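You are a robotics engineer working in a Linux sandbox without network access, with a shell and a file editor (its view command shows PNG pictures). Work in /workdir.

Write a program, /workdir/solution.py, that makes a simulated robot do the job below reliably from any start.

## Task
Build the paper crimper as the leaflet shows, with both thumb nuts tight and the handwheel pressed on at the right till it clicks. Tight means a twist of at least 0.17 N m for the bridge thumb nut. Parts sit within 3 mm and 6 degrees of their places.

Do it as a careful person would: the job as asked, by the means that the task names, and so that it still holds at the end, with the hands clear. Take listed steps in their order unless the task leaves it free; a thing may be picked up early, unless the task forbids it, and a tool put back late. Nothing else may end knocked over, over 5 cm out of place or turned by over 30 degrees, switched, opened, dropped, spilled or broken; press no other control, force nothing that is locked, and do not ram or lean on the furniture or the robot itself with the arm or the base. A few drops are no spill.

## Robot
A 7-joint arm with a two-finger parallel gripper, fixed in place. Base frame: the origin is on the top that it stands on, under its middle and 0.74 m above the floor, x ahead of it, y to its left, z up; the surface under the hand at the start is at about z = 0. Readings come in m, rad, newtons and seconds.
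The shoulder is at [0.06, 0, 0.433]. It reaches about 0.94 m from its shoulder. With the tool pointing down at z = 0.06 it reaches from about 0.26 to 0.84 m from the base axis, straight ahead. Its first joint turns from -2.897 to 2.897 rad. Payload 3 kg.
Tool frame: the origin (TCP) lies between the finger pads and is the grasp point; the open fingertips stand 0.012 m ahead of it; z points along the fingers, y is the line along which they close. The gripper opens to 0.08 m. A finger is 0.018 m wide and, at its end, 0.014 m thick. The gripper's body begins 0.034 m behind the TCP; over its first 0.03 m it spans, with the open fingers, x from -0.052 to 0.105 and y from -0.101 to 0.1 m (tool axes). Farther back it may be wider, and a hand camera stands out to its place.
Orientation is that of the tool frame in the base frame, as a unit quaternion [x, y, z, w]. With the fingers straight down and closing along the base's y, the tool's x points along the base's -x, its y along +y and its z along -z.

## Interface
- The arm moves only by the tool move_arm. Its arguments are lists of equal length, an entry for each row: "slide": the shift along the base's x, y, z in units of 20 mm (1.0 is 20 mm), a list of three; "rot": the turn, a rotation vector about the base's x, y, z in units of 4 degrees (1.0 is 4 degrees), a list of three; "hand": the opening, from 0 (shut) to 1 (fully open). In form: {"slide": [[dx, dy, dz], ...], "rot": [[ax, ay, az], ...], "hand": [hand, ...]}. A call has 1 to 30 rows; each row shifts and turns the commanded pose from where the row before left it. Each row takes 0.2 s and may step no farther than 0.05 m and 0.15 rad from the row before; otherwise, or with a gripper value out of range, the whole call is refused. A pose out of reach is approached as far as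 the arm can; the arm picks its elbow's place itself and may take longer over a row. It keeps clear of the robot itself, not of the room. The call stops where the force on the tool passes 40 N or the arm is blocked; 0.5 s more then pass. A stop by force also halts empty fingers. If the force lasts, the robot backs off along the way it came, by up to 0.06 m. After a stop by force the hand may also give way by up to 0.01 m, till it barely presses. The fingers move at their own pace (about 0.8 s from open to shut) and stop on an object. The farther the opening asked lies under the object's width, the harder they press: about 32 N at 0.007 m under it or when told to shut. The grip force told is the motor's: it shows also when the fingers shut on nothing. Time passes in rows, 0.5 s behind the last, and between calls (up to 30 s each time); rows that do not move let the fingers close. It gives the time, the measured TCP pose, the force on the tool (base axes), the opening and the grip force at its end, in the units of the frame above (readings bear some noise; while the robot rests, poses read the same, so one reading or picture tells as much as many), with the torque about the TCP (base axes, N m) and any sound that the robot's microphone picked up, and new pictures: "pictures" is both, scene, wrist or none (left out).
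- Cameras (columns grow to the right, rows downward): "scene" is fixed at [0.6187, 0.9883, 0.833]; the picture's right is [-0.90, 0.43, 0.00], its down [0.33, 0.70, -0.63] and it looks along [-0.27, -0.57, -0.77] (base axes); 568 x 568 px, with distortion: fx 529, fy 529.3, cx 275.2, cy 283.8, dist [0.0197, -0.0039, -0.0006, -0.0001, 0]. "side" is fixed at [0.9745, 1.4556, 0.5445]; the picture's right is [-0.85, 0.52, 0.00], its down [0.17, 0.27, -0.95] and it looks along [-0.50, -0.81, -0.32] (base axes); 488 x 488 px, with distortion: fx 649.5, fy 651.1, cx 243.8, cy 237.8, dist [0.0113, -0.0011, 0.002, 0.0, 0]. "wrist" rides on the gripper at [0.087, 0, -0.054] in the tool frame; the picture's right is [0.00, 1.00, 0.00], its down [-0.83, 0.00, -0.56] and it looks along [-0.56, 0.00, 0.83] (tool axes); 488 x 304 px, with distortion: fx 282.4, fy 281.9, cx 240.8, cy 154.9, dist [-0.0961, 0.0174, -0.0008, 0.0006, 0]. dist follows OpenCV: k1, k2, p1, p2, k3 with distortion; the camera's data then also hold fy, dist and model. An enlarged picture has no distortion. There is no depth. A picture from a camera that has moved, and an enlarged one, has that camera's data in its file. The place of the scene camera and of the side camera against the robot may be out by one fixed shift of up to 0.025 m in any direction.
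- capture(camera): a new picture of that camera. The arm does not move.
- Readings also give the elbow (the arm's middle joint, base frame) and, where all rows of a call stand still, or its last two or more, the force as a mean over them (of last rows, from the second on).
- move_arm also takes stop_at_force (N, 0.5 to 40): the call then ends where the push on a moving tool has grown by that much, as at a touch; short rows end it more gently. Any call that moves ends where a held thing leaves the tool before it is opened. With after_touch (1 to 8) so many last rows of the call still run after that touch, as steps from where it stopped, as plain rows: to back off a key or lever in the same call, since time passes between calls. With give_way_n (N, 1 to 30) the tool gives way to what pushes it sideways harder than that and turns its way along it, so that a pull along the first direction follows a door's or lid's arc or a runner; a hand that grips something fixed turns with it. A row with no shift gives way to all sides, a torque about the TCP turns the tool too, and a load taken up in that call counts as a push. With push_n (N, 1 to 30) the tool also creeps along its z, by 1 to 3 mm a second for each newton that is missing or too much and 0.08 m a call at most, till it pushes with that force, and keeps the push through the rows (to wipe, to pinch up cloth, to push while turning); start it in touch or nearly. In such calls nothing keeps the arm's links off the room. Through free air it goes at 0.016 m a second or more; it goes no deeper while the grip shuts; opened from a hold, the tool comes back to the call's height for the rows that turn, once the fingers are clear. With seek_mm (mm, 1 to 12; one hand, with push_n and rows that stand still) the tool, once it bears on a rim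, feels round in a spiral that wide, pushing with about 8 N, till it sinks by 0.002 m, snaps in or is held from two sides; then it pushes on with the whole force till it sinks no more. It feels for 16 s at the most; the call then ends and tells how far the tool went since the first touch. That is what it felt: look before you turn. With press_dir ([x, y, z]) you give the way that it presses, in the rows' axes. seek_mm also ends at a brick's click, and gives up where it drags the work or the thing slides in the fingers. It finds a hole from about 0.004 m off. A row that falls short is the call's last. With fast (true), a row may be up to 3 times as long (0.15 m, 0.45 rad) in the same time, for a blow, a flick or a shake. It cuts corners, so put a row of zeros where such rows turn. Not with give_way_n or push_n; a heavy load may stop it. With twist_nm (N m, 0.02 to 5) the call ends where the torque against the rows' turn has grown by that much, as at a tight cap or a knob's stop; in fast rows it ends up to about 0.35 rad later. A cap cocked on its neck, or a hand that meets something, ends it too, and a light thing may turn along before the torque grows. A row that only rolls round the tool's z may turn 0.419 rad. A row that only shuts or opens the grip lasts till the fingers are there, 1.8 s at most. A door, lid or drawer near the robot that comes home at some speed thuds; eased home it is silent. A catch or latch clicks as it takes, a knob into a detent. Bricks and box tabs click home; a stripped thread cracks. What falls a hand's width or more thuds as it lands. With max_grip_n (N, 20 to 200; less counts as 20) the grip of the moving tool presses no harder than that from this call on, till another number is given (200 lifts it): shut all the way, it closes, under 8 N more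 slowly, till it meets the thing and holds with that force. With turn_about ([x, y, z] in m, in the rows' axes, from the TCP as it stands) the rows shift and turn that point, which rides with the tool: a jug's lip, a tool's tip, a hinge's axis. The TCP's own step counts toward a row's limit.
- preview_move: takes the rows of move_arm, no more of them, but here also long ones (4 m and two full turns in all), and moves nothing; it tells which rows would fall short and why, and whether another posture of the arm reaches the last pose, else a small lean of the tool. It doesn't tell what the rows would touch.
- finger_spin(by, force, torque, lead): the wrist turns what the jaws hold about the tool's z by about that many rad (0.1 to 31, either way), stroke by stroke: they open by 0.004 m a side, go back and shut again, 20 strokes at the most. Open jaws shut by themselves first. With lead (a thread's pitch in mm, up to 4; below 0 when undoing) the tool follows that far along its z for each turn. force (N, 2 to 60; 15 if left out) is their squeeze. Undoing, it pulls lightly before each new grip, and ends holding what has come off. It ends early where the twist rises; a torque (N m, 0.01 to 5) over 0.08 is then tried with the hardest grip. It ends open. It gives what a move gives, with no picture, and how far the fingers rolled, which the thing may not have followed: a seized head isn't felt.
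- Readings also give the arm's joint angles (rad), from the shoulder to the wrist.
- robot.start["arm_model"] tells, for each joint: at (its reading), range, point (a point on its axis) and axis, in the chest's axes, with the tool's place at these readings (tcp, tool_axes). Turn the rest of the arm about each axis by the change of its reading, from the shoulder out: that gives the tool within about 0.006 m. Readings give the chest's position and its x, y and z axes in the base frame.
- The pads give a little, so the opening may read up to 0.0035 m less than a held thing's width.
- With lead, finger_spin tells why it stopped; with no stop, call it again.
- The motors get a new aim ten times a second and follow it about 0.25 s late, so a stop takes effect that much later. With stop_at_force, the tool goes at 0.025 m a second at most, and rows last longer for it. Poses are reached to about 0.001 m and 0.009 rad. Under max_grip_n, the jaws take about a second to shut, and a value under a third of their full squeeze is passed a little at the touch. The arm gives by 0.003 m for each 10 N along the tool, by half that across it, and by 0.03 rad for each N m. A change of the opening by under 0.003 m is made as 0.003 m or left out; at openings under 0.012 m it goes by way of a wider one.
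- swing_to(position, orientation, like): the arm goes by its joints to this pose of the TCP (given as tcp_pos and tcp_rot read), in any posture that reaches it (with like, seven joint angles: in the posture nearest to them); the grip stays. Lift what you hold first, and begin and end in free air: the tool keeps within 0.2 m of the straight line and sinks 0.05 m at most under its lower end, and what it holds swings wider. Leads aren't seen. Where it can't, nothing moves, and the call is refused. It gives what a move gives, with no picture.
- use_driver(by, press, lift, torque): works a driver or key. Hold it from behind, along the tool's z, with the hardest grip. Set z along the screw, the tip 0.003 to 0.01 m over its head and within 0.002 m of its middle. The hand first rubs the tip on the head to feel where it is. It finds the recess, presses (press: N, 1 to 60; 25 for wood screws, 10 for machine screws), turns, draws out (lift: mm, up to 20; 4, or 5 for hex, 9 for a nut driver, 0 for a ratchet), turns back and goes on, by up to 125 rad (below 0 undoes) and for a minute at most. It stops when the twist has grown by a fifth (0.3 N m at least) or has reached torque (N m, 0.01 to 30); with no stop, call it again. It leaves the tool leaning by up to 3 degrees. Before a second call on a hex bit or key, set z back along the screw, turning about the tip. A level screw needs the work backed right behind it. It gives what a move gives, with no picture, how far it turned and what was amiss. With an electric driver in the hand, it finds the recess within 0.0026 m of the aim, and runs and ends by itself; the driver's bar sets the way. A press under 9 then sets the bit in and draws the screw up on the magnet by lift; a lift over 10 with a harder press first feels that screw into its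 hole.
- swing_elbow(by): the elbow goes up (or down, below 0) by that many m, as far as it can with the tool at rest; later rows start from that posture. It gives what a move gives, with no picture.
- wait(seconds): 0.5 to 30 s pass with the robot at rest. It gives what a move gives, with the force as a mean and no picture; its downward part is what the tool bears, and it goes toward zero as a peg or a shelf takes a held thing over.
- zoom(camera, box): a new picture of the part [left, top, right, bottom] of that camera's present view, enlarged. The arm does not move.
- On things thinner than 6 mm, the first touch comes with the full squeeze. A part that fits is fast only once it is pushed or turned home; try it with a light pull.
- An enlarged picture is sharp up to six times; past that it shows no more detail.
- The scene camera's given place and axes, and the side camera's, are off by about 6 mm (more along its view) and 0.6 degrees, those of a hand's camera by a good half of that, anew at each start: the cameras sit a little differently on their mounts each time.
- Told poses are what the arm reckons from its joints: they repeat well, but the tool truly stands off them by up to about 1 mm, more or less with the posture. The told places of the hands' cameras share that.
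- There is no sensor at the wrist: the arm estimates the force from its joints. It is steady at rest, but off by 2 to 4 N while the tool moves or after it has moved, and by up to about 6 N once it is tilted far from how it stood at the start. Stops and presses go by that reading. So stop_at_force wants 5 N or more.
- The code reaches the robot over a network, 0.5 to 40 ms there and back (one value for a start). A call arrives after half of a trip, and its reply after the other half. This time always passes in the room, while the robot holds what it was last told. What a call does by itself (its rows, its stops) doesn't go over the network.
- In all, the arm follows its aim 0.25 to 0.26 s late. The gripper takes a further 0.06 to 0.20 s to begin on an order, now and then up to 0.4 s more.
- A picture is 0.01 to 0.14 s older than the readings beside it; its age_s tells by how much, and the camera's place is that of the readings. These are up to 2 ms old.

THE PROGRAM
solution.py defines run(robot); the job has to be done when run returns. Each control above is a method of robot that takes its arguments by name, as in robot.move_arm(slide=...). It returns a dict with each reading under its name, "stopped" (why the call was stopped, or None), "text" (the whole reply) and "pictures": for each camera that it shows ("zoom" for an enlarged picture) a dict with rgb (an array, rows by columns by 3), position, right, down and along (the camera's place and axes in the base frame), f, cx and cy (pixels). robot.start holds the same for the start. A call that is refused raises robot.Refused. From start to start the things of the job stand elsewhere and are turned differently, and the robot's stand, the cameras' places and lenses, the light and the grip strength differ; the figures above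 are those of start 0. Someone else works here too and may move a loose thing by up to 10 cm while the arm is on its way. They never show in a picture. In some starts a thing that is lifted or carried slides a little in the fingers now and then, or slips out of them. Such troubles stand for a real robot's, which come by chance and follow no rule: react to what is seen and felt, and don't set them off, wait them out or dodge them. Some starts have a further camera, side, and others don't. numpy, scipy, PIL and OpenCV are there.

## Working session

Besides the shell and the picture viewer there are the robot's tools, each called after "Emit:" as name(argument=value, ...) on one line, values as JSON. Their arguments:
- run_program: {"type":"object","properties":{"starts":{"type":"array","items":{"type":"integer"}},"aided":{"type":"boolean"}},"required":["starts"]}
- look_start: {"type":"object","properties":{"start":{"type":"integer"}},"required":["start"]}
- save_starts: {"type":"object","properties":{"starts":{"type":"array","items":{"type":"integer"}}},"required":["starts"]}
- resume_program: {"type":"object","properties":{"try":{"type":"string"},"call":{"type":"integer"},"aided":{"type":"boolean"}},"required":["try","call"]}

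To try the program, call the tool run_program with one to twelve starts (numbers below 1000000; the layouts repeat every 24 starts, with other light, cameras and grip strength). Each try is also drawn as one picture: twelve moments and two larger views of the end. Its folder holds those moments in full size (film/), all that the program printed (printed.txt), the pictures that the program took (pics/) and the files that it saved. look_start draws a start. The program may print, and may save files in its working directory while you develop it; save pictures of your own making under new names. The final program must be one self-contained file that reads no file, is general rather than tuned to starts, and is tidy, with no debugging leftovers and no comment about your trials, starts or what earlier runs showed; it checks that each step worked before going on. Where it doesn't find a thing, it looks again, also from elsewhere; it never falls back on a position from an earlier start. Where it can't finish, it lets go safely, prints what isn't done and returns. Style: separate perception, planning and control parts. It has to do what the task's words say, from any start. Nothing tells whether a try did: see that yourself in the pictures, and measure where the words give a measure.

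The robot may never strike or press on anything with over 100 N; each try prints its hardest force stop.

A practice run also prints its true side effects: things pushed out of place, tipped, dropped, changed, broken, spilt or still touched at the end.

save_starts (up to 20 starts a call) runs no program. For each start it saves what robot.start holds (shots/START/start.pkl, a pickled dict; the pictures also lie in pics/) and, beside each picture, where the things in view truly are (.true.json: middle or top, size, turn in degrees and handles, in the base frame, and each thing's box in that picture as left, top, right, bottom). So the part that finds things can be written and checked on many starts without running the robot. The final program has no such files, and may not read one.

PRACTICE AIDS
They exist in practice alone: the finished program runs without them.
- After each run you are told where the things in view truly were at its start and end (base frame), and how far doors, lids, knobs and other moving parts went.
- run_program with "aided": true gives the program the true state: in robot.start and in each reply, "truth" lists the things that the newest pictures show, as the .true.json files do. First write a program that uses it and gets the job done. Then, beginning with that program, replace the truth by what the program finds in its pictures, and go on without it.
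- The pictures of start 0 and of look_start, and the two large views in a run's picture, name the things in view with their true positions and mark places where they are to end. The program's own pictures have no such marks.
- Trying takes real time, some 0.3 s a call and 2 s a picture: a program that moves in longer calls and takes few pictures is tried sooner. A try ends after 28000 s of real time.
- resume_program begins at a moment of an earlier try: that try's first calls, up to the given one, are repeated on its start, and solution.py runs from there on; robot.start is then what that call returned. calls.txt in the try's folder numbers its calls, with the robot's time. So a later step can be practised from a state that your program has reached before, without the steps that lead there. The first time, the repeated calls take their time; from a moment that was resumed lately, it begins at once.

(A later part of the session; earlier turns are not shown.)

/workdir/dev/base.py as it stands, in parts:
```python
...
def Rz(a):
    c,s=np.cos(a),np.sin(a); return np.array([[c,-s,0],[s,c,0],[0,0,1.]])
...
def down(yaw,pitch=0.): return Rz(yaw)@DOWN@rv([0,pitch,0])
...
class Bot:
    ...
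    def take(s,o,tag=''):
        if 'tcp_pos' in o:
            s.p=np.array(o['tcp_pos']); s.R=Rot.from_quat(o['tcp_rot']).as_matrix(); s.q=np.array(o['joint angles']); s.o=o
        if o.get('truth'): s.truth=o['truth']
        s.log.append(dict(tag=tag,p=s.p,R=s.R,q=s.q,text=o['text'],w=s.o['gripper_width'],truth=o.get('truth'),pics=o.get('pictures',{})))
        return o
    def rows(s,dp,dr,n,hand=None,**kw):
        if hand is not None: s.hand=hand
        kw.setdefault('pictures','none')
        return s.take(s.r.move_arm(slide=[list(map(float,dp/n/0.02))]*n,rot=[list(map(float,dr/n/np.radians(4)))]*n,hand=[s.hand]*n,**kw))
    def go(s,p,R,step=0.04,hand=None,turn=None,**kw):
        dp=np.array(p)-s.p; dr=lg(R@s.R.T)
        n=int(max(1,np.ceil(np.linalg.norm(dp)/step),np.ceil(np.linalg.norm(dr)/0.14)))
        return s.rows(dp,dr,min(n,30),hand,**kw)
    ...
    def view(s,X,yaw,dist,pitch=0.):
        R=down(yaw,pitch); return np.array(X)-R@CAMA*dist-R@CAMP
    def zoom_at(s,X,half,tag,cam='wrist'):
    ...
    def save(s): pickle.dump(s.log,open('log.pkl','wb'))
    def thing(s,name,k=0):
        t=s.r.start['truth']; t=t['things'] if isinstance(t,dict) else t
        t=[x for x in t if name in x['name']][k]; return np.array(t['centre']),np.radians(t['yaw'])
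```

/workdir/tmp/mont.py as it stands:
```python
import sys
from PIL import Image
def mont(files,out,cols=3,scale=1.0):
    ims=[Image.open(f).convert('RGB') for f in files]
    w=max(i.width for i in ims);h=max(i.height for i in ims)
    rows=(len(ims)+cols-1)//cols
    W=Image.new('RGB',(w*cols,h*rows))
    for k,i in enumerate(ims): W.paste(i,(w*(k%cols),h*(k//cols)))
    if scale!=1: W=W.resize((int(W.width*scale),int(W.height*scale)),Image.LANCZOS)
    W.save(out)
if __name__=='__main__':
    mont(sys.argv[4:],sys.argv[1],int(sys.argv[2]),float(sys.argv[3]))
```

```bash
cd /workdir; P=runs/003_start5/pics; ls $P/*zoom.png | tr '\n' ' ' | sed 's#runs/003_start5/pics/##g'; F=($(ls $P/*zoom.png)); python3 tmp/mont.py tmp/a.png 2 1.3 ${F[@]:0:2}; python3 tmp/mont.py tmp/b.png 3 1.15 ${F[@]:2:13};  python3 tmp/mont.py tmp/c.png 3 1.15 ${F[@]:15:18}
```

```text
001_zoom.png 002_zoom.png 004_zoom.png 007_zoom.png 009_zoom.png 013_zoom.png 015_zoom.png 018_zoom.png 020_zoom.png 026_zoom.png 031_zoom.png 036_zoom.png 041_zoom.png 045_zoom.png 050_zoom.png 054_zoom.png 059_zoom.png 064_zoom.png 068_zoom.png 073_zoom.png 078_zoom.png 083_zoom.png 087_zoom.png 093_zoom.png 097_zoom.png 103_zoom.png 108_zoom.png 112_zoom.png 117_zoom.png 121_zoom.png 126_zoom.png 130_zoom.png 134_zoom.png 
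```

View /workdir/tmp/a.png

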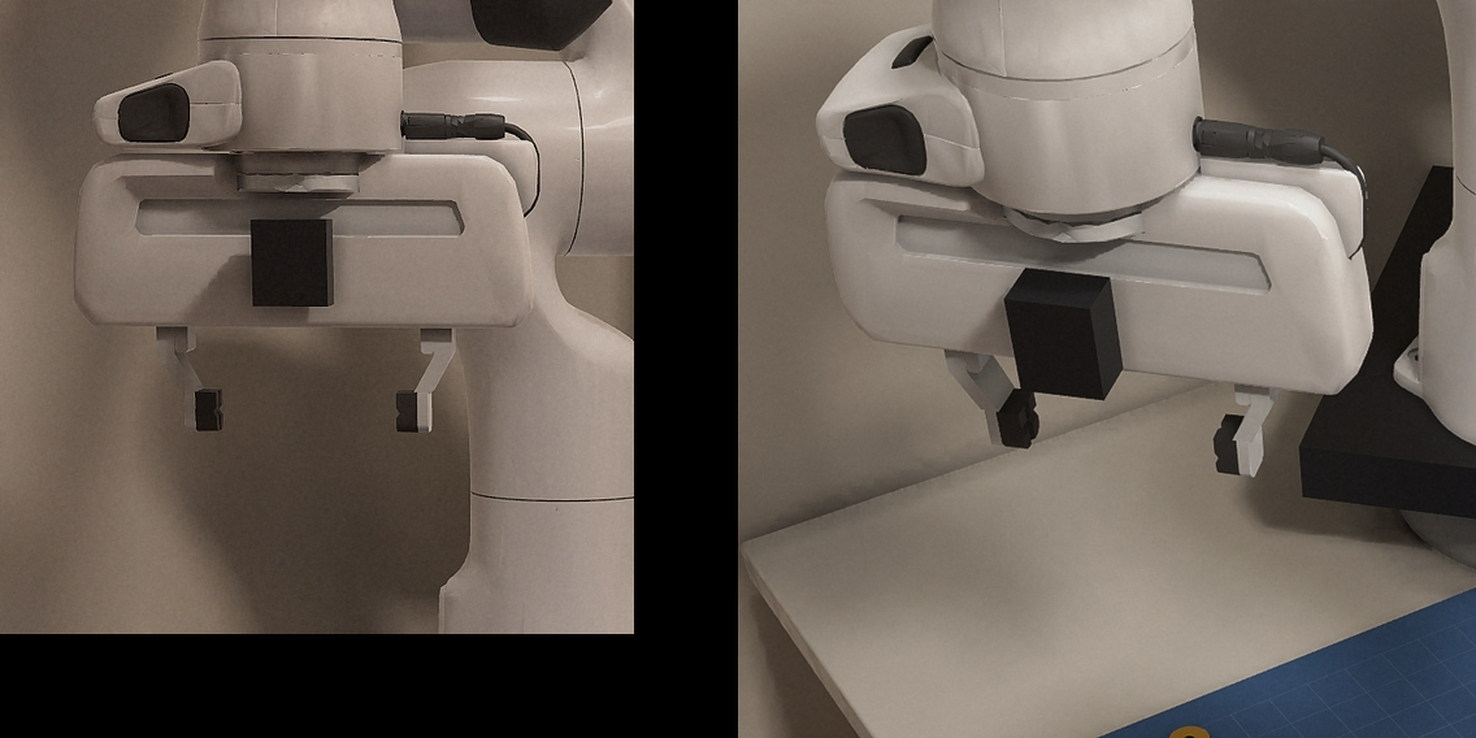

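View /workdir/tmp/b.png

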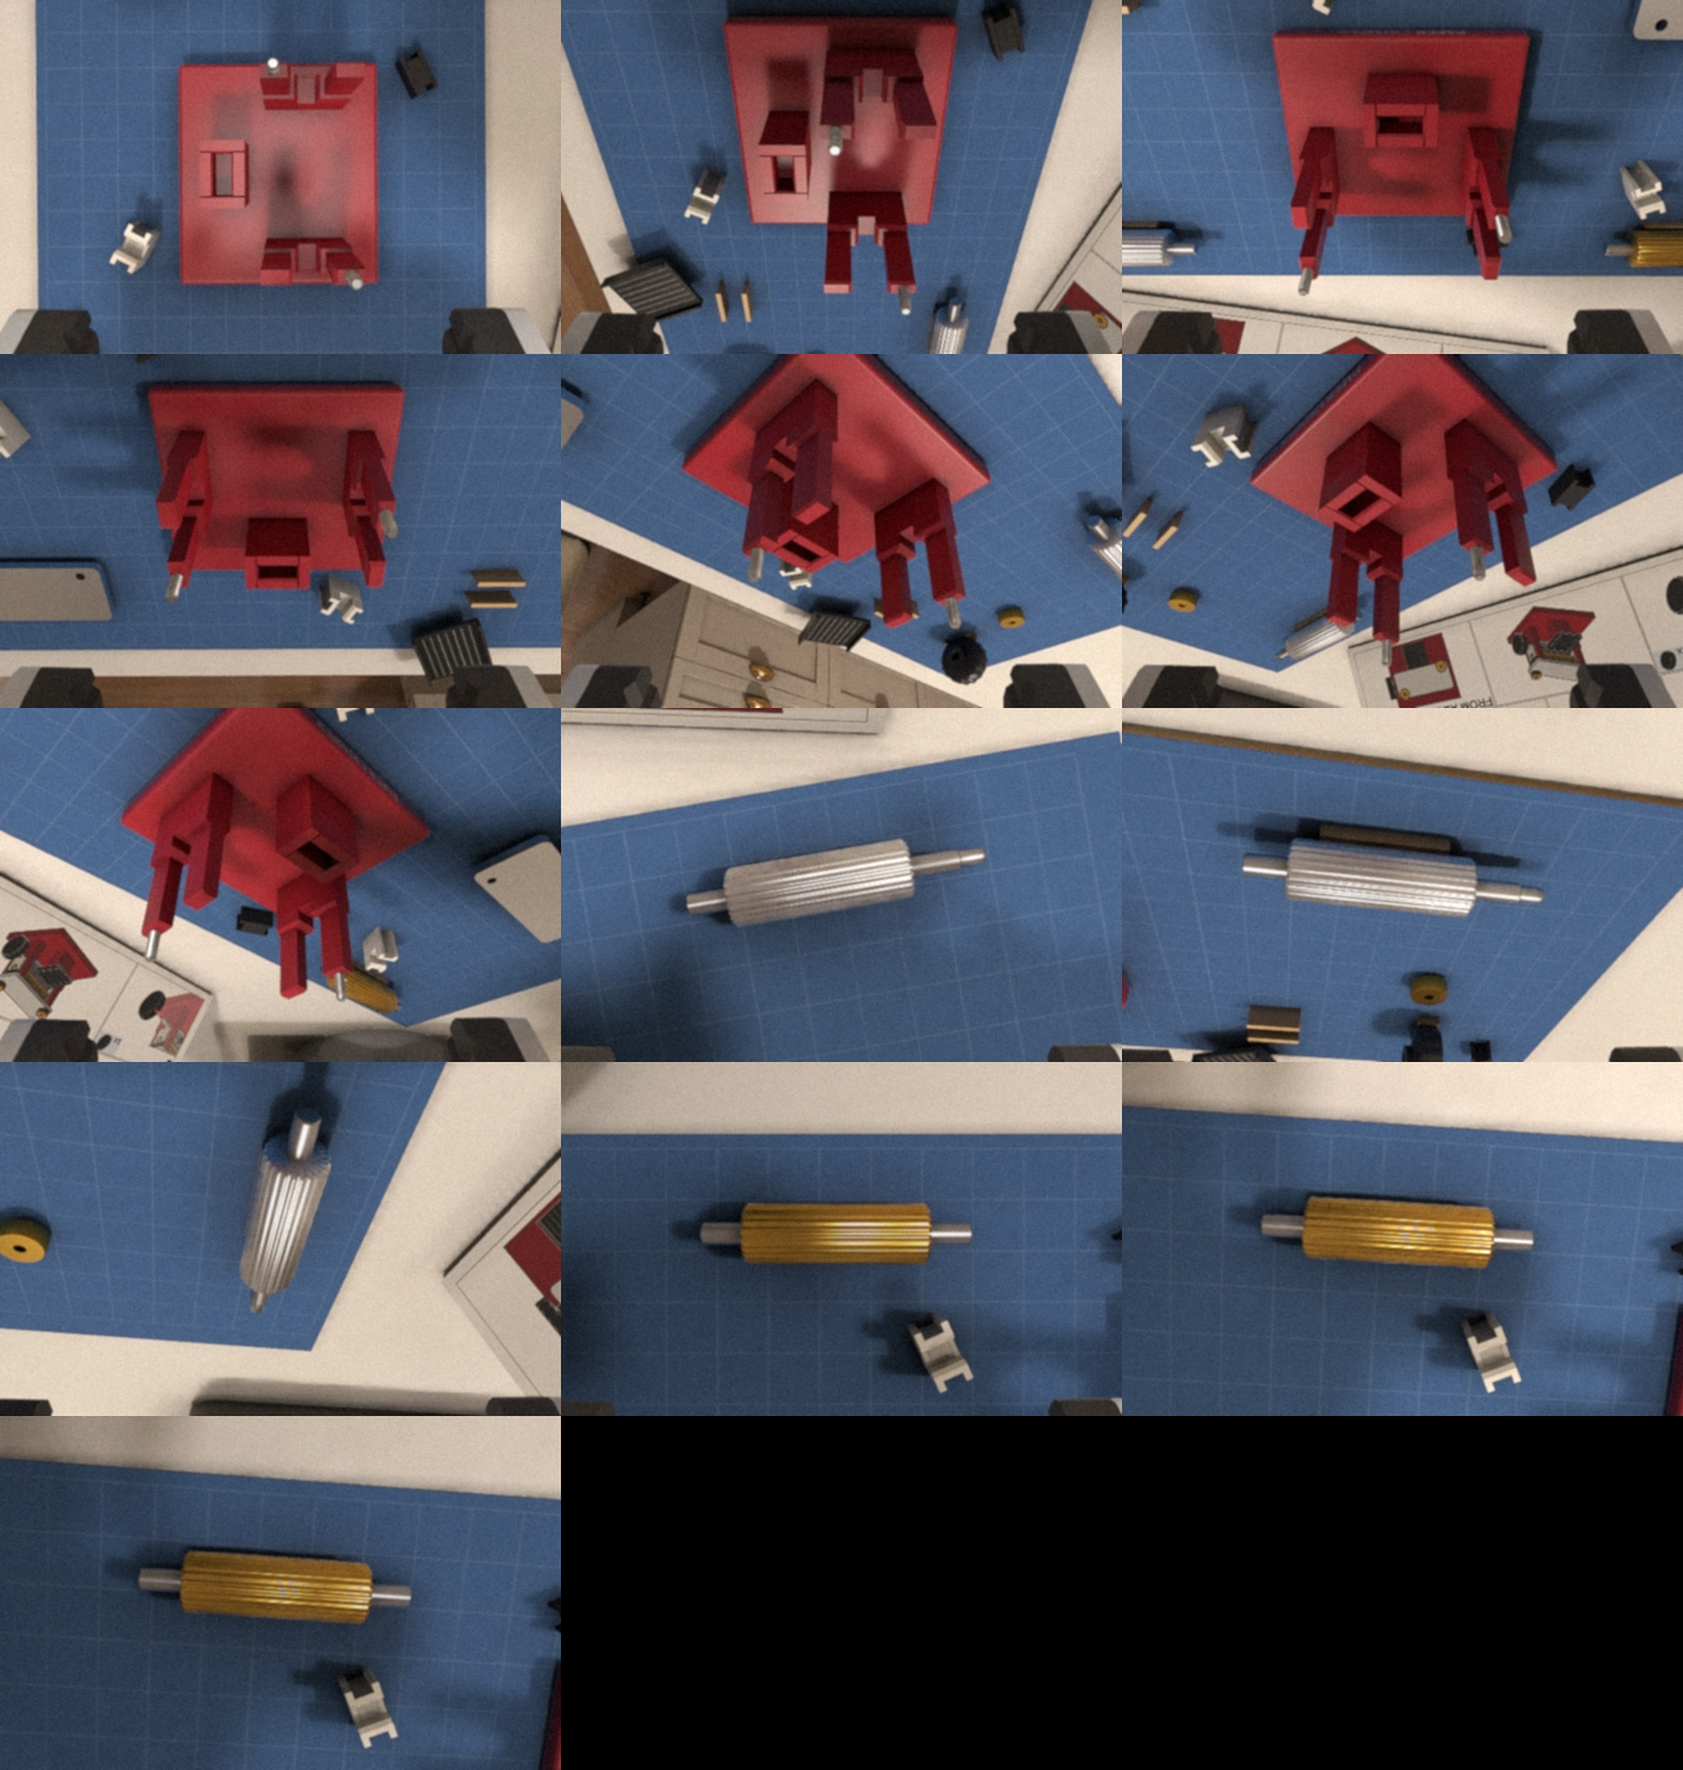

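View /workdir/tmp/c.png

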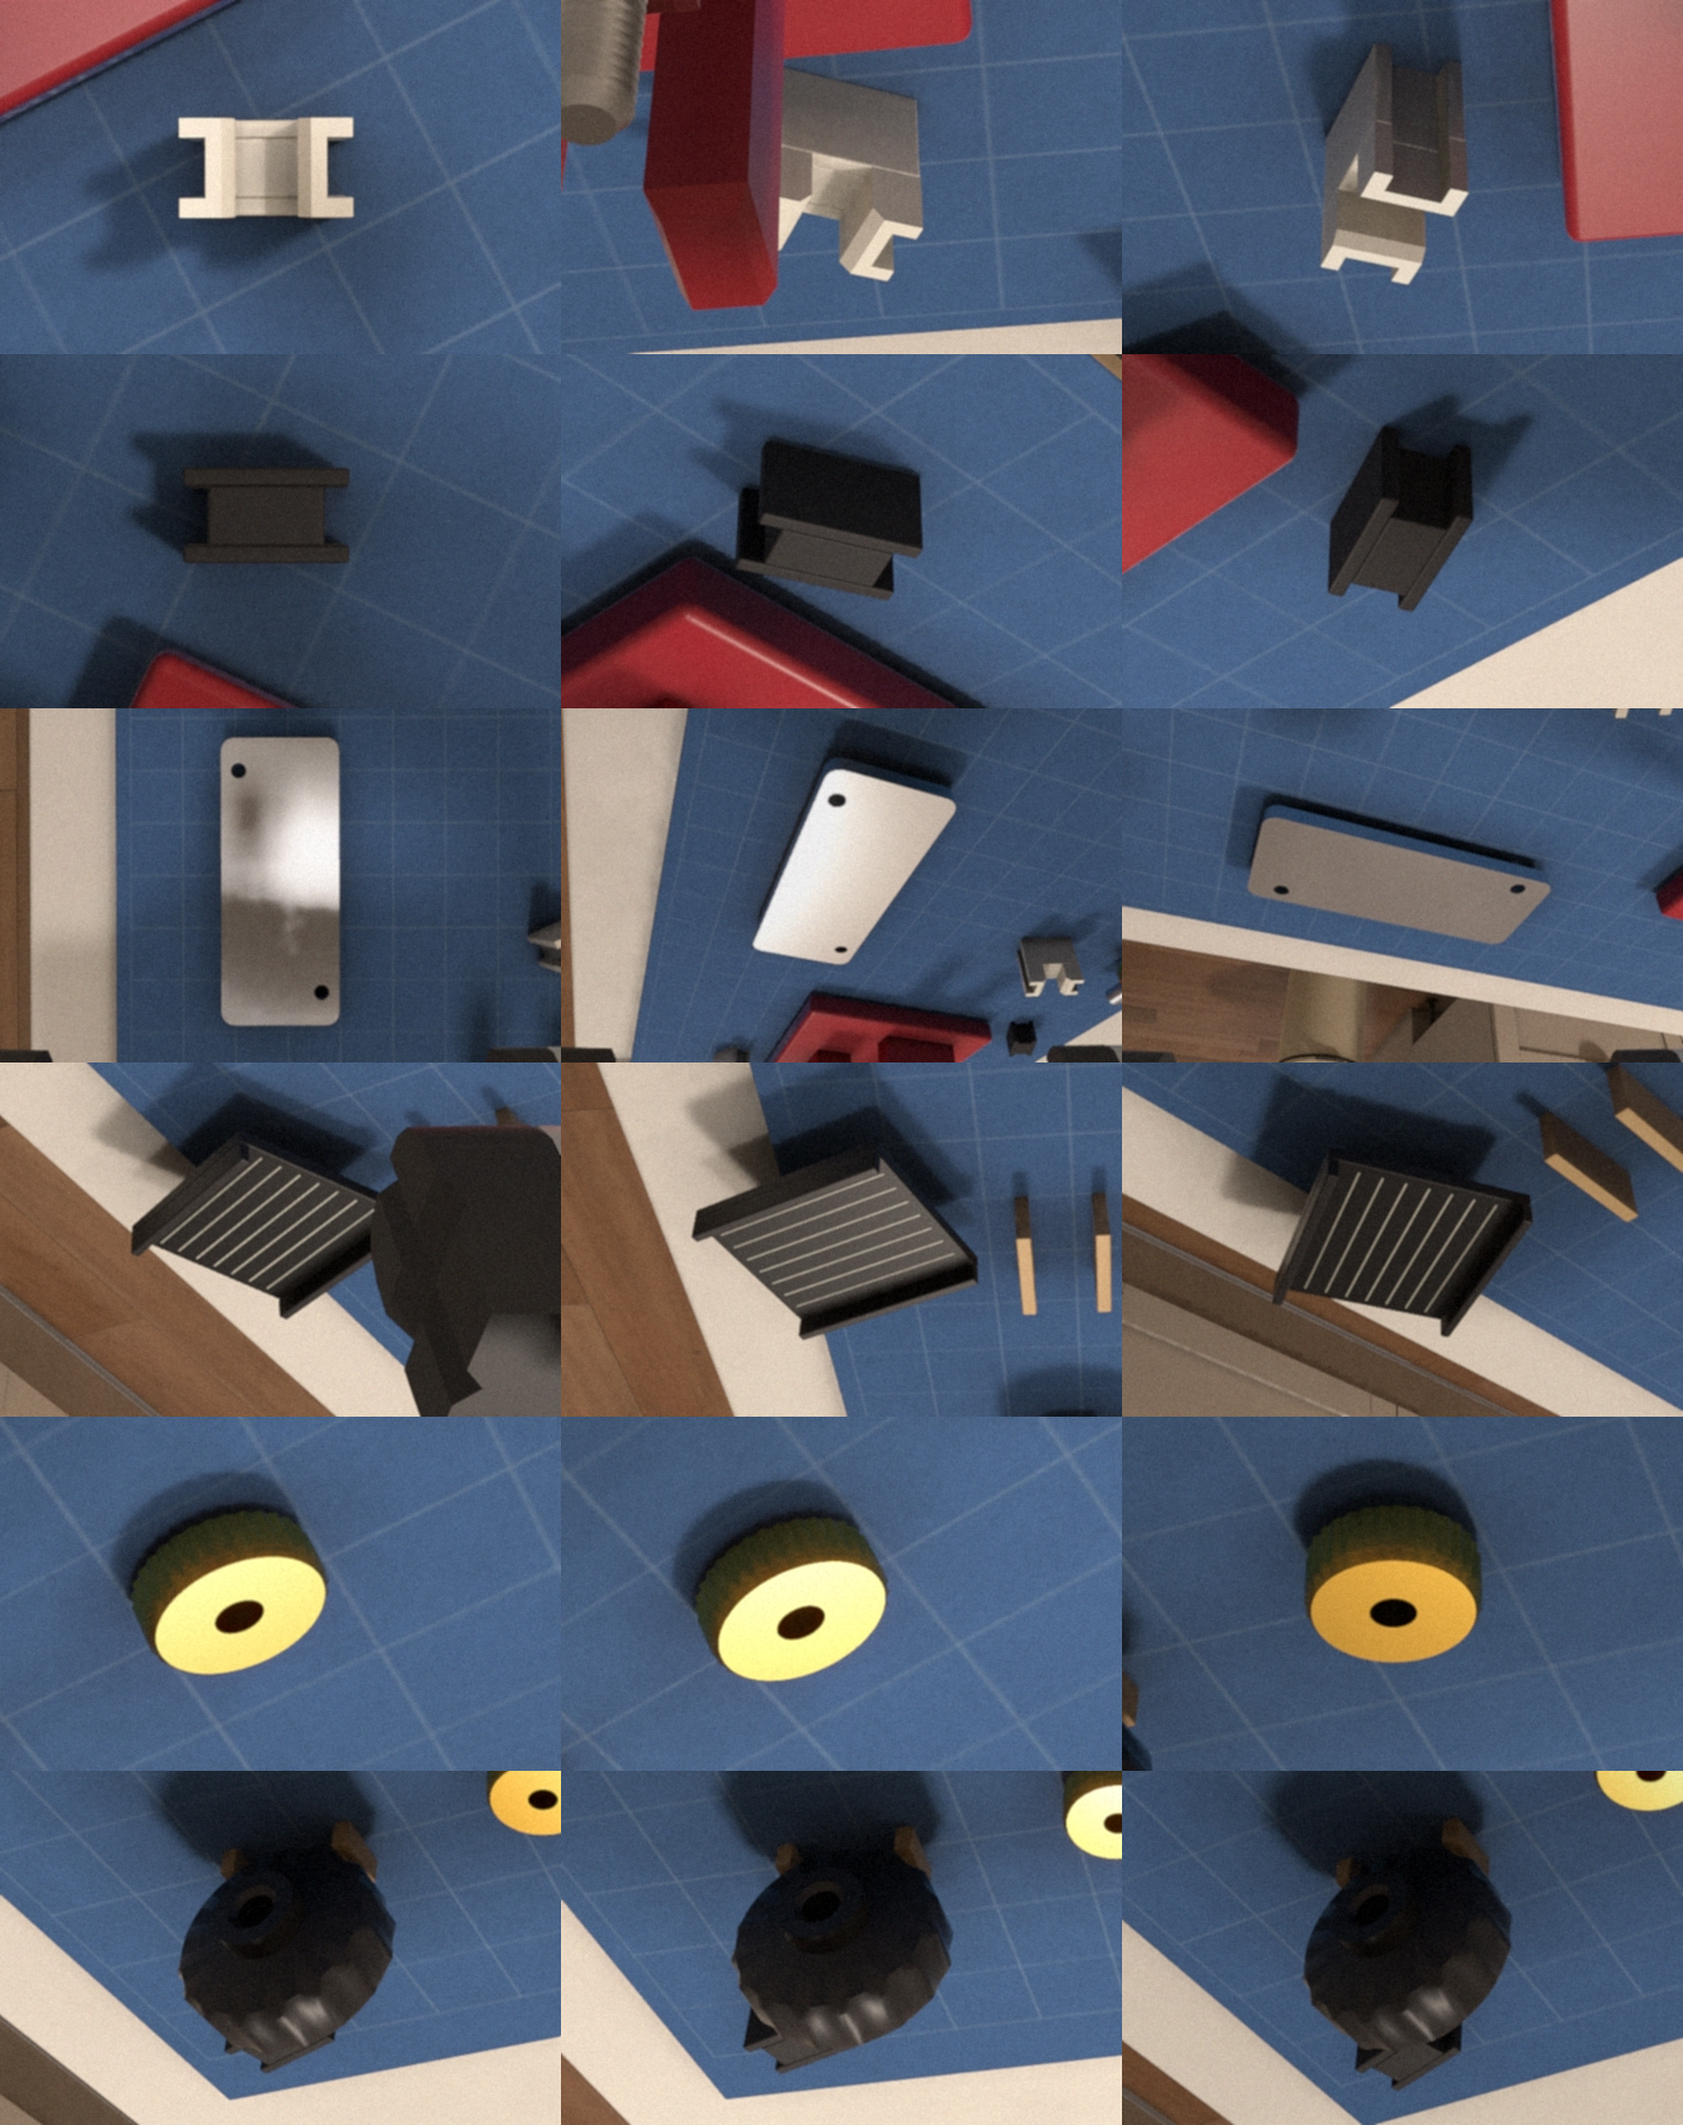

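```bash
cd /workdir; cat > tmp/k.py <<'EOF'
import pickle,json,numpy as np
from scipy.spatial.transform import Rotation as Rot
np.set_printoptions(precision=4,suppress=True,linewidth=150)
for i in range(12):
    d=pickle.load(open(f'shots/{i}/start.pkl','rb'))
    R=Rot.from_quat(d['tcp_rot']).as_matrix(); c=d['pictures']['wrist']
    m=d['arm_model']
    # zero config
    P=np.array(m['point']);A=np.array(m['axis']);q=np.array(m['at']); T=np.array(m['tcp']);X=np.array(m['tool_axes'])
    for j in range(7):
        Q=Rot.from_rotvec(-q[j]*A[j]/np.linalg.norm(A[j])).as_matrix()
        P[j+1:]=(P[j+1:]-P[j])@Q.T+P[j];A[j+1:]=A[j+1:]@Q.T;T=Q@(T-P[j])+P[j];X=X@Q.T
    if i==0: print(P,A,T,X)
    print(i,R.T@(c['position']-d['tcp_pos']),R.T@c['along'],R.T@c['right'],c['f'],c['fy'],c['cx'],c['cy'],c['dist'],T)
    t=json.load(open(f'shots/{i}/pics/000_scene.true.json'))['things']
    print('    ',[(x['name'].split()[-2][:5]+x['name'].split()[-1][:3],round(float(np.hypot(x['centre'][0]-.06,x['centre'][1])),2)) for x in t if not 0.25<np.hypot(x['centre'][0]-.06,x['centre'][1])<0.74])
    s=d['pictures']['scene']; print('    ',s['rgb'].shape,s['f'],d['pictures']['side']['rgb'].shape,d['pictures']['side']['position'])
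EOF
python3 tmp/k.py; python3 -c "
import pickle
L=pickle.load(open('runs/003_start5/log.pkl','rb'))
n=0
for l in L:
    if 'reach' in l['text'] and n<2: print(l['text'][-420:]); n+=1
"
```

```text
[[ 0.06    0.      0.    ]
 [ 0.06    0.      0.    ]
 [ 0.0601  0.      0.3161]
 [ 0.1426 -0.      0.316 ]
 [ 0.0601 -0.0001  0.7   ]
 [ 0.0601 -0.0001  0.7   ]
 [-0.0279 -0.0001  0.807 ]] [[ 0.      0.      1.    ]
 [ 0.      1.      0.    ]
 [ 0.0001  0.      1.    ]
 [-0.      1.      0.    ]
 [ 0.0001 -0.0001  1.    ]
 [-0.0001  1.      0.0001]
 [ 0.0002 -0.      1.    ]] [-0.0279 -0.0001  0.907 ] [[ 1.      0.0002 -0.0002]
 [-0.0002  1.      0.    ]
 [ 0.0002 -0.      1.    ]]
0 [ 0.0872  0.0002 -0.0539] [-0.5629 -0.0003  0.8266] [-0.0008  1.     -0.0001] 282.4 281.9 240.8 154.9 [-0.0961  0.0174 -0.0008  0.0006  0.    ] [-0.0279 -0.0001  0.907 ]
     [('feedpla', 0.79), ('thumbnut', 0.78), ('blackhan', 0.85)]
     (568, 568, 3) 529.0 (488, 488, 3) [0.9745 1.4556 0.5445]
1 [ 0.0887  0.0006 -0.0522] [-0.5607 -0.0004  0.8281] [0.0009 1.     0.0011] 282.4 281.9 240.8 154.9 [-0.0961  0.0174 -0.0008  0.0006  0.    ] [-0.0278  0.      0.9071]
     [('beariblo', 0.76), ('feedpla', 0.81), ('blackhan', 0.79)]
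     (568, 568, 3) 602.2 (488, 488, 3) [ 1.505  -1.4013  0.8067]
2 [ 0.0862  0.0001 -0.0538] [-0.5614 -0.0001  0.8276] [0.0011 1.     0.0009] 282.4 281.9 240.8 154.9 [-0.0961  0.0174 -0.0008  0.0006  0.    ] [-0.0279  0.      0.9071]
     [('pressblo', 0.75), ('blackhan', 0.79)]
     (568, 568, 3) 558.9 (488, 488, 3) [ 1.3267 -0.9871  0.6526]
3 [ 0.0858 -0.0002 -0.054 ] [-0.5614  0.0005  0.8274] [-0.0004  1.     -0.0009] 282.4 281.9 240.8 154.9 [-0.0961  0.0174 -0.0008  0.0006  0.    ] [-0.028  -0.      0.9072]
     [('pressblo', 0.8), ('thumbnut', 0.78), ('blackhan', 0.78)]
     (568, 568, 3) 561.8 (488, 488, 3) [ 1.5963 -0.7645  0.4082]
4 [ 0.0865 -0.0005 -0.054 ] [-0.5629  0.0008  0.8265] [ 0.0003  1.     -0.0007] 282.4 281.9 240.8 154.9 [-0.0961  0.0174 -0.0008  0.0006  0.    ] [-0.0279  0.      0.9071]
     [('pressblo', 0.78), ('thumbnut', 0.83), ('blackhan', 0.83)]
     (568, 568, 3) 459.8 (488, 488, 3) [ 0.9189 -0.0773  0.3737]
5 [ 0.087   0.001  -0.0539] [-0.5641 -0.0004  0.8258] [0.0005 1.     0.0008] 282.4 281.9 240.8 154.9 [-0.0961  0.0174 -0.0008  0.0006  0.    ] [-0.028   0.      0.9072]
     [('toprol', 0.22), ('pressblo', 0.82), ('blackhan', 0.75)]
     (568, 568, 3) 559.0 (488, 488, 3) [1.7267 0.0623 0.443 ]
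6 [ 0.0855 -0.0002 -0.0541] [-0.5616  0.0006  0.8274] [ 0.0007  1.     -0.0003] 282.4 281.9 240.8 154.9 [-0.0961  0.0174 -0.0008  0.0006  0.    ] [-0.0282  0.0001  0.9071]
     [('toprol', 0.22), ('pressblo', 0.21), ('pressblo', 0.81), ('thumbnut', 0.21), ('blackhan', 0.75)]
     (568, 568, 3) 774.2 (488, 488, 3) [1.2956 0.4589 0.4922]
7 [ 0.0862 -0.0007 -0.0538] [-0.5616  0.0014  0.8273] [ 0.0008  1.     -0.0011] 282.4 281.9 240.8 154.9 [-0.0961  0.0174 -0.0008  0.0006  0.    ] [-0.028  0.     0.907]
     [('toprol', 0.24), ('pressblo', 0.84), ('thumbnut', 0.82), ('blackhan', 0.76)]
     (568, 568, 3) 576.6 (488, 488, 3) [1.7367 0.0958 0.5016]
8 [ 0.0864 -0.0009 -0.0543] [-0.5637  0.0005  0.8259] [-0.0013  1.     -0.0015] 282.4 281.9 240.8 154.9 [-0.0961  0.0174 -0.0008  0.0006  0.    ] [-0.0279  0.      0.907 ]
     [('toprol', 0.24), ('pressblo', 0.82), ('thumbnut', 0.77), ('blackhan', 0.77)]
     (568, 568, 3) 541.6 (488, 488, 3) [1.615  0.587  0.4506]
9 [ 0.0866  0.0005 -0.0538] [-0.5623 -0.0003  0.8269] [-0.0013  1.     -0.0005] 282.4 281.9 240.8 154.9 [-0.0961  0.0174 -0.0008  0.0006  0.    ] [-0.0279 -0.0001  0.907 ]
     [('driverol', 0.11), ('beariblo', 0.19), ('thumbnut', 0.24)]
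     (568, 568, 3) 598.2 (488, 488, 3) [0.553  0.9145 0.566 ]
10 [ 0.0869  0.0005 -0.054 ] [-0.5622 -0.0021  0.827 ] [-0.0007  1.      0.002 ] 282.4 281.9 240.8 154.9 [-0.0961  0.0174 -0.0008  0.0006  0.    ] [-0.0281  0.      0.907 ]
     [('toprol', 0.24), ('feedpla', 0.81), ('blackhan', 0.77)]
     (568, 568, 3) 505.9 (488, 488, 3) [ 1.0073 -0.0647  0.4972]
11 [ 0.0866 -0.0005 -0.0538] [-0.5621  0.0011  0.827 ] [ 0.0008  1.     -0.0009] 282.4 281.9 240.8 154.9 [-0.0961  0.0174 -0.0008  0.0006  0.    ] [-0.0282 -0.      0.9069]
     [('toprol', 0.24), ('beariblo', 0.77), ('thumbnut', 0.25), ('blackhan', 0.74)]
     (568, 568, 3) 538.9 (488, 488, 3) [-0.1463 -0.9209  0.451 ]
0801
grasp_force: 0.1
joint angles: [-2.229, 0.667, 1.861, 3.028, -0.532, 0.834, 1.016]
elbow: [0.0141, -0.1878, 0.6961]
out of reach, approached as far as the arm can: row 2 (row 2: joint 4 at its end (1 is at the shoulder); short by 0.017 m and 0.105 rad)
joints allow a turn about the tool's z of: [1.047, -0.524]
chest position: [-0.0, -0.0001, 0.4329]
chest axes: [[1.0, 0.0, 0.0], [0.0, 1.0, 0.0], [0.0, 0.0, 1.0]]
r_width: 0.0801
grasp_force: 0.0
joint angles: [-2.201, 0.744, 1.791, 3.028, -0.654, 0.871, 1.094]
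elbow: [0.0069, -0.209, 0.6778]
out of reach, approached as far as the arm can: row 1 (row 1: the arm would meet the robot's body; short by 0.02 m and 0.122 rad)
joints allow a turn about the tool's z of: [0.873, 0.0]
chest position: [-0.0, -0.0001, 0.4329]
chest axes: [[1.0, 0.0, 0.0], [0.0, 1.0, 0.0], [0.0, 0.0, 1.0]]
```

```bash
cd /workdir; cat > dev/kin.py <<'EOF'
JP=np.array([[.06,0,.433],[.06,0,.433],[.06,0,.749],[.1425,0,.749],[.06,0,1.133],[.06,0,1.133],[-.028,0,1.24],[-.028,0,1.34]])
JAX=[2,1,2,1,2,1,2]
QLO=np.array([-2.862,-1.728,-2.862,0.105,-2.862,-0.576,-3.648]); QHI=np.array([2.862,1.728,2.862,3.037,2.862,3.124,2.077])
def fk(q):
    q=np.atleast_2d(q); n=len(q); R=np.tile(np.eye(3),(n,1,1)); p=np.tile(JP[0],(n,1)); P=[];A=[]
    for j in range(7):
        P.append(p); A.append(R[:,:,JAX[j]]); v=np.zeros((n,3)); v[:,JAX[j]]=q[:,j]
        R=R@Rot.from_rotvec(v).as_matrix(); p=p+R@(JP[j+1]-JP[j])
    return p,R,np.stack(P,1),np.stack(A,1)
def ik(p,R,it=60):
    p=np.atleast_2d(p); R=R.reshape(-1,3,3); n=len(p)
    az=np.arctan2(p[:,1],p[:,0]-.06); yaw=np.arctan2(-R[:,0,1],R[:,1,1])
    q=np.tile([0,.5,0,1.9,0,.8,0.],(n,1)); q[:,0]=az; q[:,6]=(az-yaw+.785+np.pi)%(2*np.pi)-np.pi-.785
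    lo=QLO+.04; hi=QHI-.04; lo[3]=.5; lo[5]=.1
    for k in range(it):
        x,Q,P,A=fk(q)
        e=np.c_[p-x,.3*Rot.from_matrix(R@Q.transpose(0,2,1)).as_rotvec()]
        J=np.concatenate([np.cross(A,x[:,None]-P),.3*A],2).transpose(0,2,1)
        Ji=J.transpose(0,2,1)@np.linalg.inv(J@J.transpose(0,2,1)+1e-4*np.eye(6))
        z=np.zeros((n,7))
        if k<it-15: z[:,2]=-.1*q[:,2]; z[:,4]=-.1*q[:,4]
        d=(Ji@(e-(J@z[...,None])[...,0])[...,None])[...,0]+z
        d/=np.maximum(1,np.abs(d).max(1)/.3)[:,None]
        q=np.clip(q+d,lo,hi)
    return q,np.linalg.norm(e,axis=1)
def swing(b,p,R):
    q,e=ik(p,R)
    if e[0]>0.002: print('no ik',p,e); return False
    try: b.take(b.r.swing_to(position=list(map(float,p)),orientation=list(map(float,Rot.from_matrix(R).as_quat())),like=list(map(float,q[0]))))
    except b.r.Refused as x: print('refused',x); return False
    print('swing',np.round(b.p-p,4),np.round(b.q-q[0],2),b.o['time_s'],b.o['stopped'])
    return True
EOF
cat > dev/e2.py <<'EOF'
def run(robot):
    b=Bot(robot)
    try:
        F,fy=b.thing('frame'); RF=Rz(fy); O=F*[1,1,0]
        for cam in ('scene','side'):
            b.zoom_at(F,0.1,'frame',cam)
            for name,k,half in [('white',1,.05),('feed',0,.06),('handwheel',0,.05),('silver drive',0,.08)]:
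                b.zoom_at(b.thing(name,k)[0],half,name,cam)
        for dy in (0,45,90,135,180,225,270,315):
          for pitch,dist in ((0.45,0.22),(-0.1,0.2)):
            y=fy+np.radians(dy)
            p=b.view(F,y,dist,pitch); R=down(y,pitch)
            if not swing(b,p+[0,0,0.05],R): continue
            b.go(p,R)
            b.zoom_at(F,0.11,'frame')
            for X in ([-.052,.02,.08],[.052,.02,.08],[0,-.037,.05]):
                b.zoom_at(O+RF@X,0.04,'frame')
            b.go(p+[0,0,0.05],R)
        s=robot.start['pictures']['side']; a=np.arctan2(s['along'][1],s['along'][0])
        p=np.array([0.55,0.1,0.22])
        for dy in (0,90,180,-90):
            if swing(b,p,down(a+np.radians(dy))):
                b.zoom_at(p+[0,0,0.05],0.12,'hand','side')
                b.zoom_at(p+[0,0,0.02],0.06,'hand','side')
        b.rows(np.zeros(3),np.zeros(3),1,hand=0.2,pictures='wrist'); print(b.o['text'])
        b.zoom_at(b.p,0.03,'fingers')
    finally: b.save()
EOF
cat dev/base.py dev/kin.py dev/e2.py > solution.py; sed -i "s/print(tag,box,o\['text'\].*$//" solution.py dev/base.py
```

```text
(no output)
```

Emit:
run_program(starts=[5], aided=true)

```text
start 5: the program ran to its end; ended at 77 s after 115 calls; force stops 0; side effects: none; picture: runs/004_start5/film.png
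truly, at the start (base frame, m): paper crimper frame middle [0.5, 0.136, 0.064], turned 45.0 degrees; silver drive roller middle [0.592, 0.366, 0.024], turned -55.0 degrees; gold top roller middle [0.276, 0.05, 0.024], turned -45.0 degrees; white bearing block middle [0.349, 0.045, 0.02], turned -110.0 degrees; black pressure block middle [0.385, 0.156, 0.014], turned 161.0 degrees; white bearing block middle [0.602, 0.102, 0.02], turned 108.0 degrees; black pressure block middle [0.826, 0.283, 0.014], turned -116.0 degrees; silver bridge middle [0.424, -0.071, 0.017], turned 45.0 degrees; black feed plate middle [0.714, 0.13, 0.019], turned -111.0 degrees; bridge thumb nut middle [0.315, -0.153, 0.012], turned -123.0 degrees; bridge thumb nut middle [0.708, 0.308, 0.012], turned -85.0 degrees; black handwheel middle [0.761, 0.266, 0.034], turned -135.0 degrees; blue project board middle [0.509, 0.127, 0.011], turned 45.0 degrees
truly, at the end (base frame, m): paper crimper frame middle [0.5, 0.136, 0.064], turned 45.0 degrees; silver drive roller middle [0.592, 0.366, 0.024], turned -55.0 degrees; gold top roller middle [0.276, 0.05, 0.024], turned -45.0 degrees; white bearing block middle [0.349, 0.045, 0.02], turned -110.0 degrees; black pressure block middle [0.385, 0.156, 0.014], turned 161.0 degrees; white bearing block middle [0.602, 0.102, 0.02], turned 108.0 degrees; black pressure block middle [0.826, 0.283, 0.014], turned -116.0 degrees; silver bridge middle [0.424, -0.071, 0.017], turned 45.0 degrees; black feed plate middle [0.714, 0.13, 0.019], turned -111.0 degrees; bridge thumb nut middle [0.315, -0.153, 0.012], turned -123.0 degrees; bridge thumb nut middle [0.708, 0.308, 0.012], turned -85.0 degrees; black handwheel middle [0.761, 0.266, 0.034],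 turned -135.0 degrees; blue project board middle [0.509, 0.127, 0.011], turned 45.0 degrees; paper crimper leaflet middle [0.341, 0.406, 0.133], turned 33.0 degrees
swing [ 0.0005  0.0007 -0.0003] [-0.    0.    0.   -0.   -0.    0.01 -0.  ] 2.2 None
swing [-0.      0.0005 -0.0001] [ 0.04  0.   -0.04 -0.   -0.   -0.    0.  ] 6.1 None
swing [ 0.0003 -0.0003  0.0003] [-0.03 -0.    0.03  0.   -0.01  0.    0.01] 9.8 None
swing [-0.0001  0.0003 -0.0001] [ 0.08 -0.   -0.08 -0.    0.02  0.01 -0.01] 13.9 None
swing [0.0003 0.     0.0003] [-0.14 -0.    0.13 -0.   -0.01  0.    0.  ] 18.2 None
swing [-0.0002 -0.     -0.0003] [-0.02  0.    0.02 -0.   -0.01  0.    0.01] 22.6 None
no ik [0.47755946 0.136      0.24514722] [0.01506458]
swing [ 0.0002  0.0003 -0.    ] [-0.02  0.    0.02 -0.   -0.01  0.    0.01] 26.3 None
no ik [0.48413214 0.12013214 0.24514722] [0.36915338]
swing [-0.0004 -0.0002 -0.    ] [ 0.   -0.   -0.01  0.   -0.   -0.01  0.  ] 30.2 None
swing [ 0.0004  0.0004 -0.0003] [ 0.14  0.   -0.14 -0.    0.02  0.   -0.01] 39.1 None
no ik [0.5        0.17256566 0.22221012] [0.0082471]
swing [-0.0005  0.0002 -0.0001] [ 0.01  0.   -0.01 -0.   -0.    0.    0.  ] 42.6 None
swing [-0.0001  0.0004 -0.0002] [-0.11  0.    0.1  -0.   -0.04 -0.    0.03] 46.4 None
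swing [-0.0004  0.0001  0.0003] [-0.04 -0.    0.04 -0.   -0.01  0.    0.01] 50.8 None
swing [ 0.0004  0.0001 -0.0001] [-0.08  0.    0.07  0.   -0.01 -0.    0.  ] 54.8 None
swing [-0.0002  0.0003  0.0002] [-0.   -0.    0.    0.   -0.   -0.01  0.01] 62.1 None
swing [ 0.0003 -0.0001  0.0002] [ 0.03 -0.   -0.03  0.    0.01 -0.   -0.01] 69.3 None
swing [0.0002 0.0004 0.    ] [-0.03  0.    0.03 -0.   -0.01 -0.    0.01] 72.3 None
swing [ 0.0003 -0.0002 -0.0005] [-0.03  0.    0.03 -0.   -0.01  0.    0.01] 75.2 None
time_s: 76.7
tcp_pos: [0.5502, 0.0998, 0.2195]
tcp_rot: [0.71, -0.705, -0.002, 0.001]
ft_force: [-1.8, -1.0, 0.3]
mean force: [-1.81, -1.01, 0.3]
ft_torque: [0.16, -0.17, -0.12]
gripper_width: 0.0158
grasp_force: 0.1
joint angles: [0.168, 0.234, 0.031, 2.398, -0.01, 0.513, -1.37]
elbow: [0.2111, 0.0281, 0.7211]
joints allow a turn about the tool's z of: [4.189, -2.967]
chest position: [-0.0, -0.0001, 0.4329]
chest axes: [[1.0, 0.0, 0.0], [0.0, 1.0, 0.0], [0.0, 0.0, 1.0]]
```

```bash
cd /workdir; cat > tmp/lg.py <<'EOF'
import pickle,numpy as np,cv2
def pics(run,tag=None):
    L=pickle.load(open(f'/workdir/runs/{run}/log.pkl','rb')); out=[]
    for l in L:
        for k,p in l['pics'].items():
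            if tag is None or l['tag']==tag: out.append(dict(p,tag=l['tag'],cam=k,tp=l['p'],tR=l['R'],w=l['w']))
    return out
def mont(ims,out,cols=3,scale=1.0):
    ims=[i['rgb'] if isinstance(i,dict) else i for i in ims]
    h=max(i.shape[0] for i in ims);w=max(i.shape[1] for i in ims); rows=-(-len(ims)//cols)
    W=np.zeros((h*rows,w*cols,3),np.uint8)
    for k,i in enumerate(ims): W[h*(k//cols):h*(k//cols)+i.shape[0],w*(k%cols):w*(k%cols)+i.shape[1]]=i
    if scale!=1: W=cv2.resize(W,None,fx=scale,fy=scale,interpolation=cv2.INTER_AREA if scale<1 else cv2.INTER_CUBIC)
    cv2.imwrite('/workdir/tmp/'+out,W[...,::-1])
EOF
cd tmp; python3 -c "
from lg import *
H=pics('004_start5','hand'); mont(H[:4]+[H[6]]+pics('004_start5','fingers'),'a.png',3,1)
P=[p for p in pics('004_start5') if p['tag'] in('white','feed','handwheel')]
g=lambda p:(255*(p['rgb']/255.)**0.6).astype(np.uint8)
mont([g(p) for p in P],'b.png',3,0.9)
for p in H: print(p['f'],p['position'],p['tp'],(p['tp']-p['position'])@p['along'])
"
```

```text
2403.6 [1.7267 0.0623 0.443 ] [0.5498 0.1003 0.2202] 1.1960469299999998
4813.5 [1.7267 0.0623 0.443 ] [0.5498 0.1003 0.2202] 1.1960469299999998
2403.6 [1.7267 0.0623 0.443 ] [0.5503 0.0999 0.2202] 1.1955639599999999
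4813.5 [1.7267 0.0623 0.443 ] [0.5503 0.0999 0.2202] 1.1955639599999999
2403.6 [1.7267 0.0623 0.443 ] [0.5502 0.1004 0.22  ] 1.19570363
4813.5 [1.7267 0.0623 0.443 ] [0.5502 0.1004 0.22  ] 1.19570363
2403.6 [1.7267 0.0623 0.443 ] [0.5503 0.0998 0.2195] 1.1957276
4813.5 [1.7267 0.0623 0.443 ] [0.5503 0.0998 0.2195] 1.1957276
```

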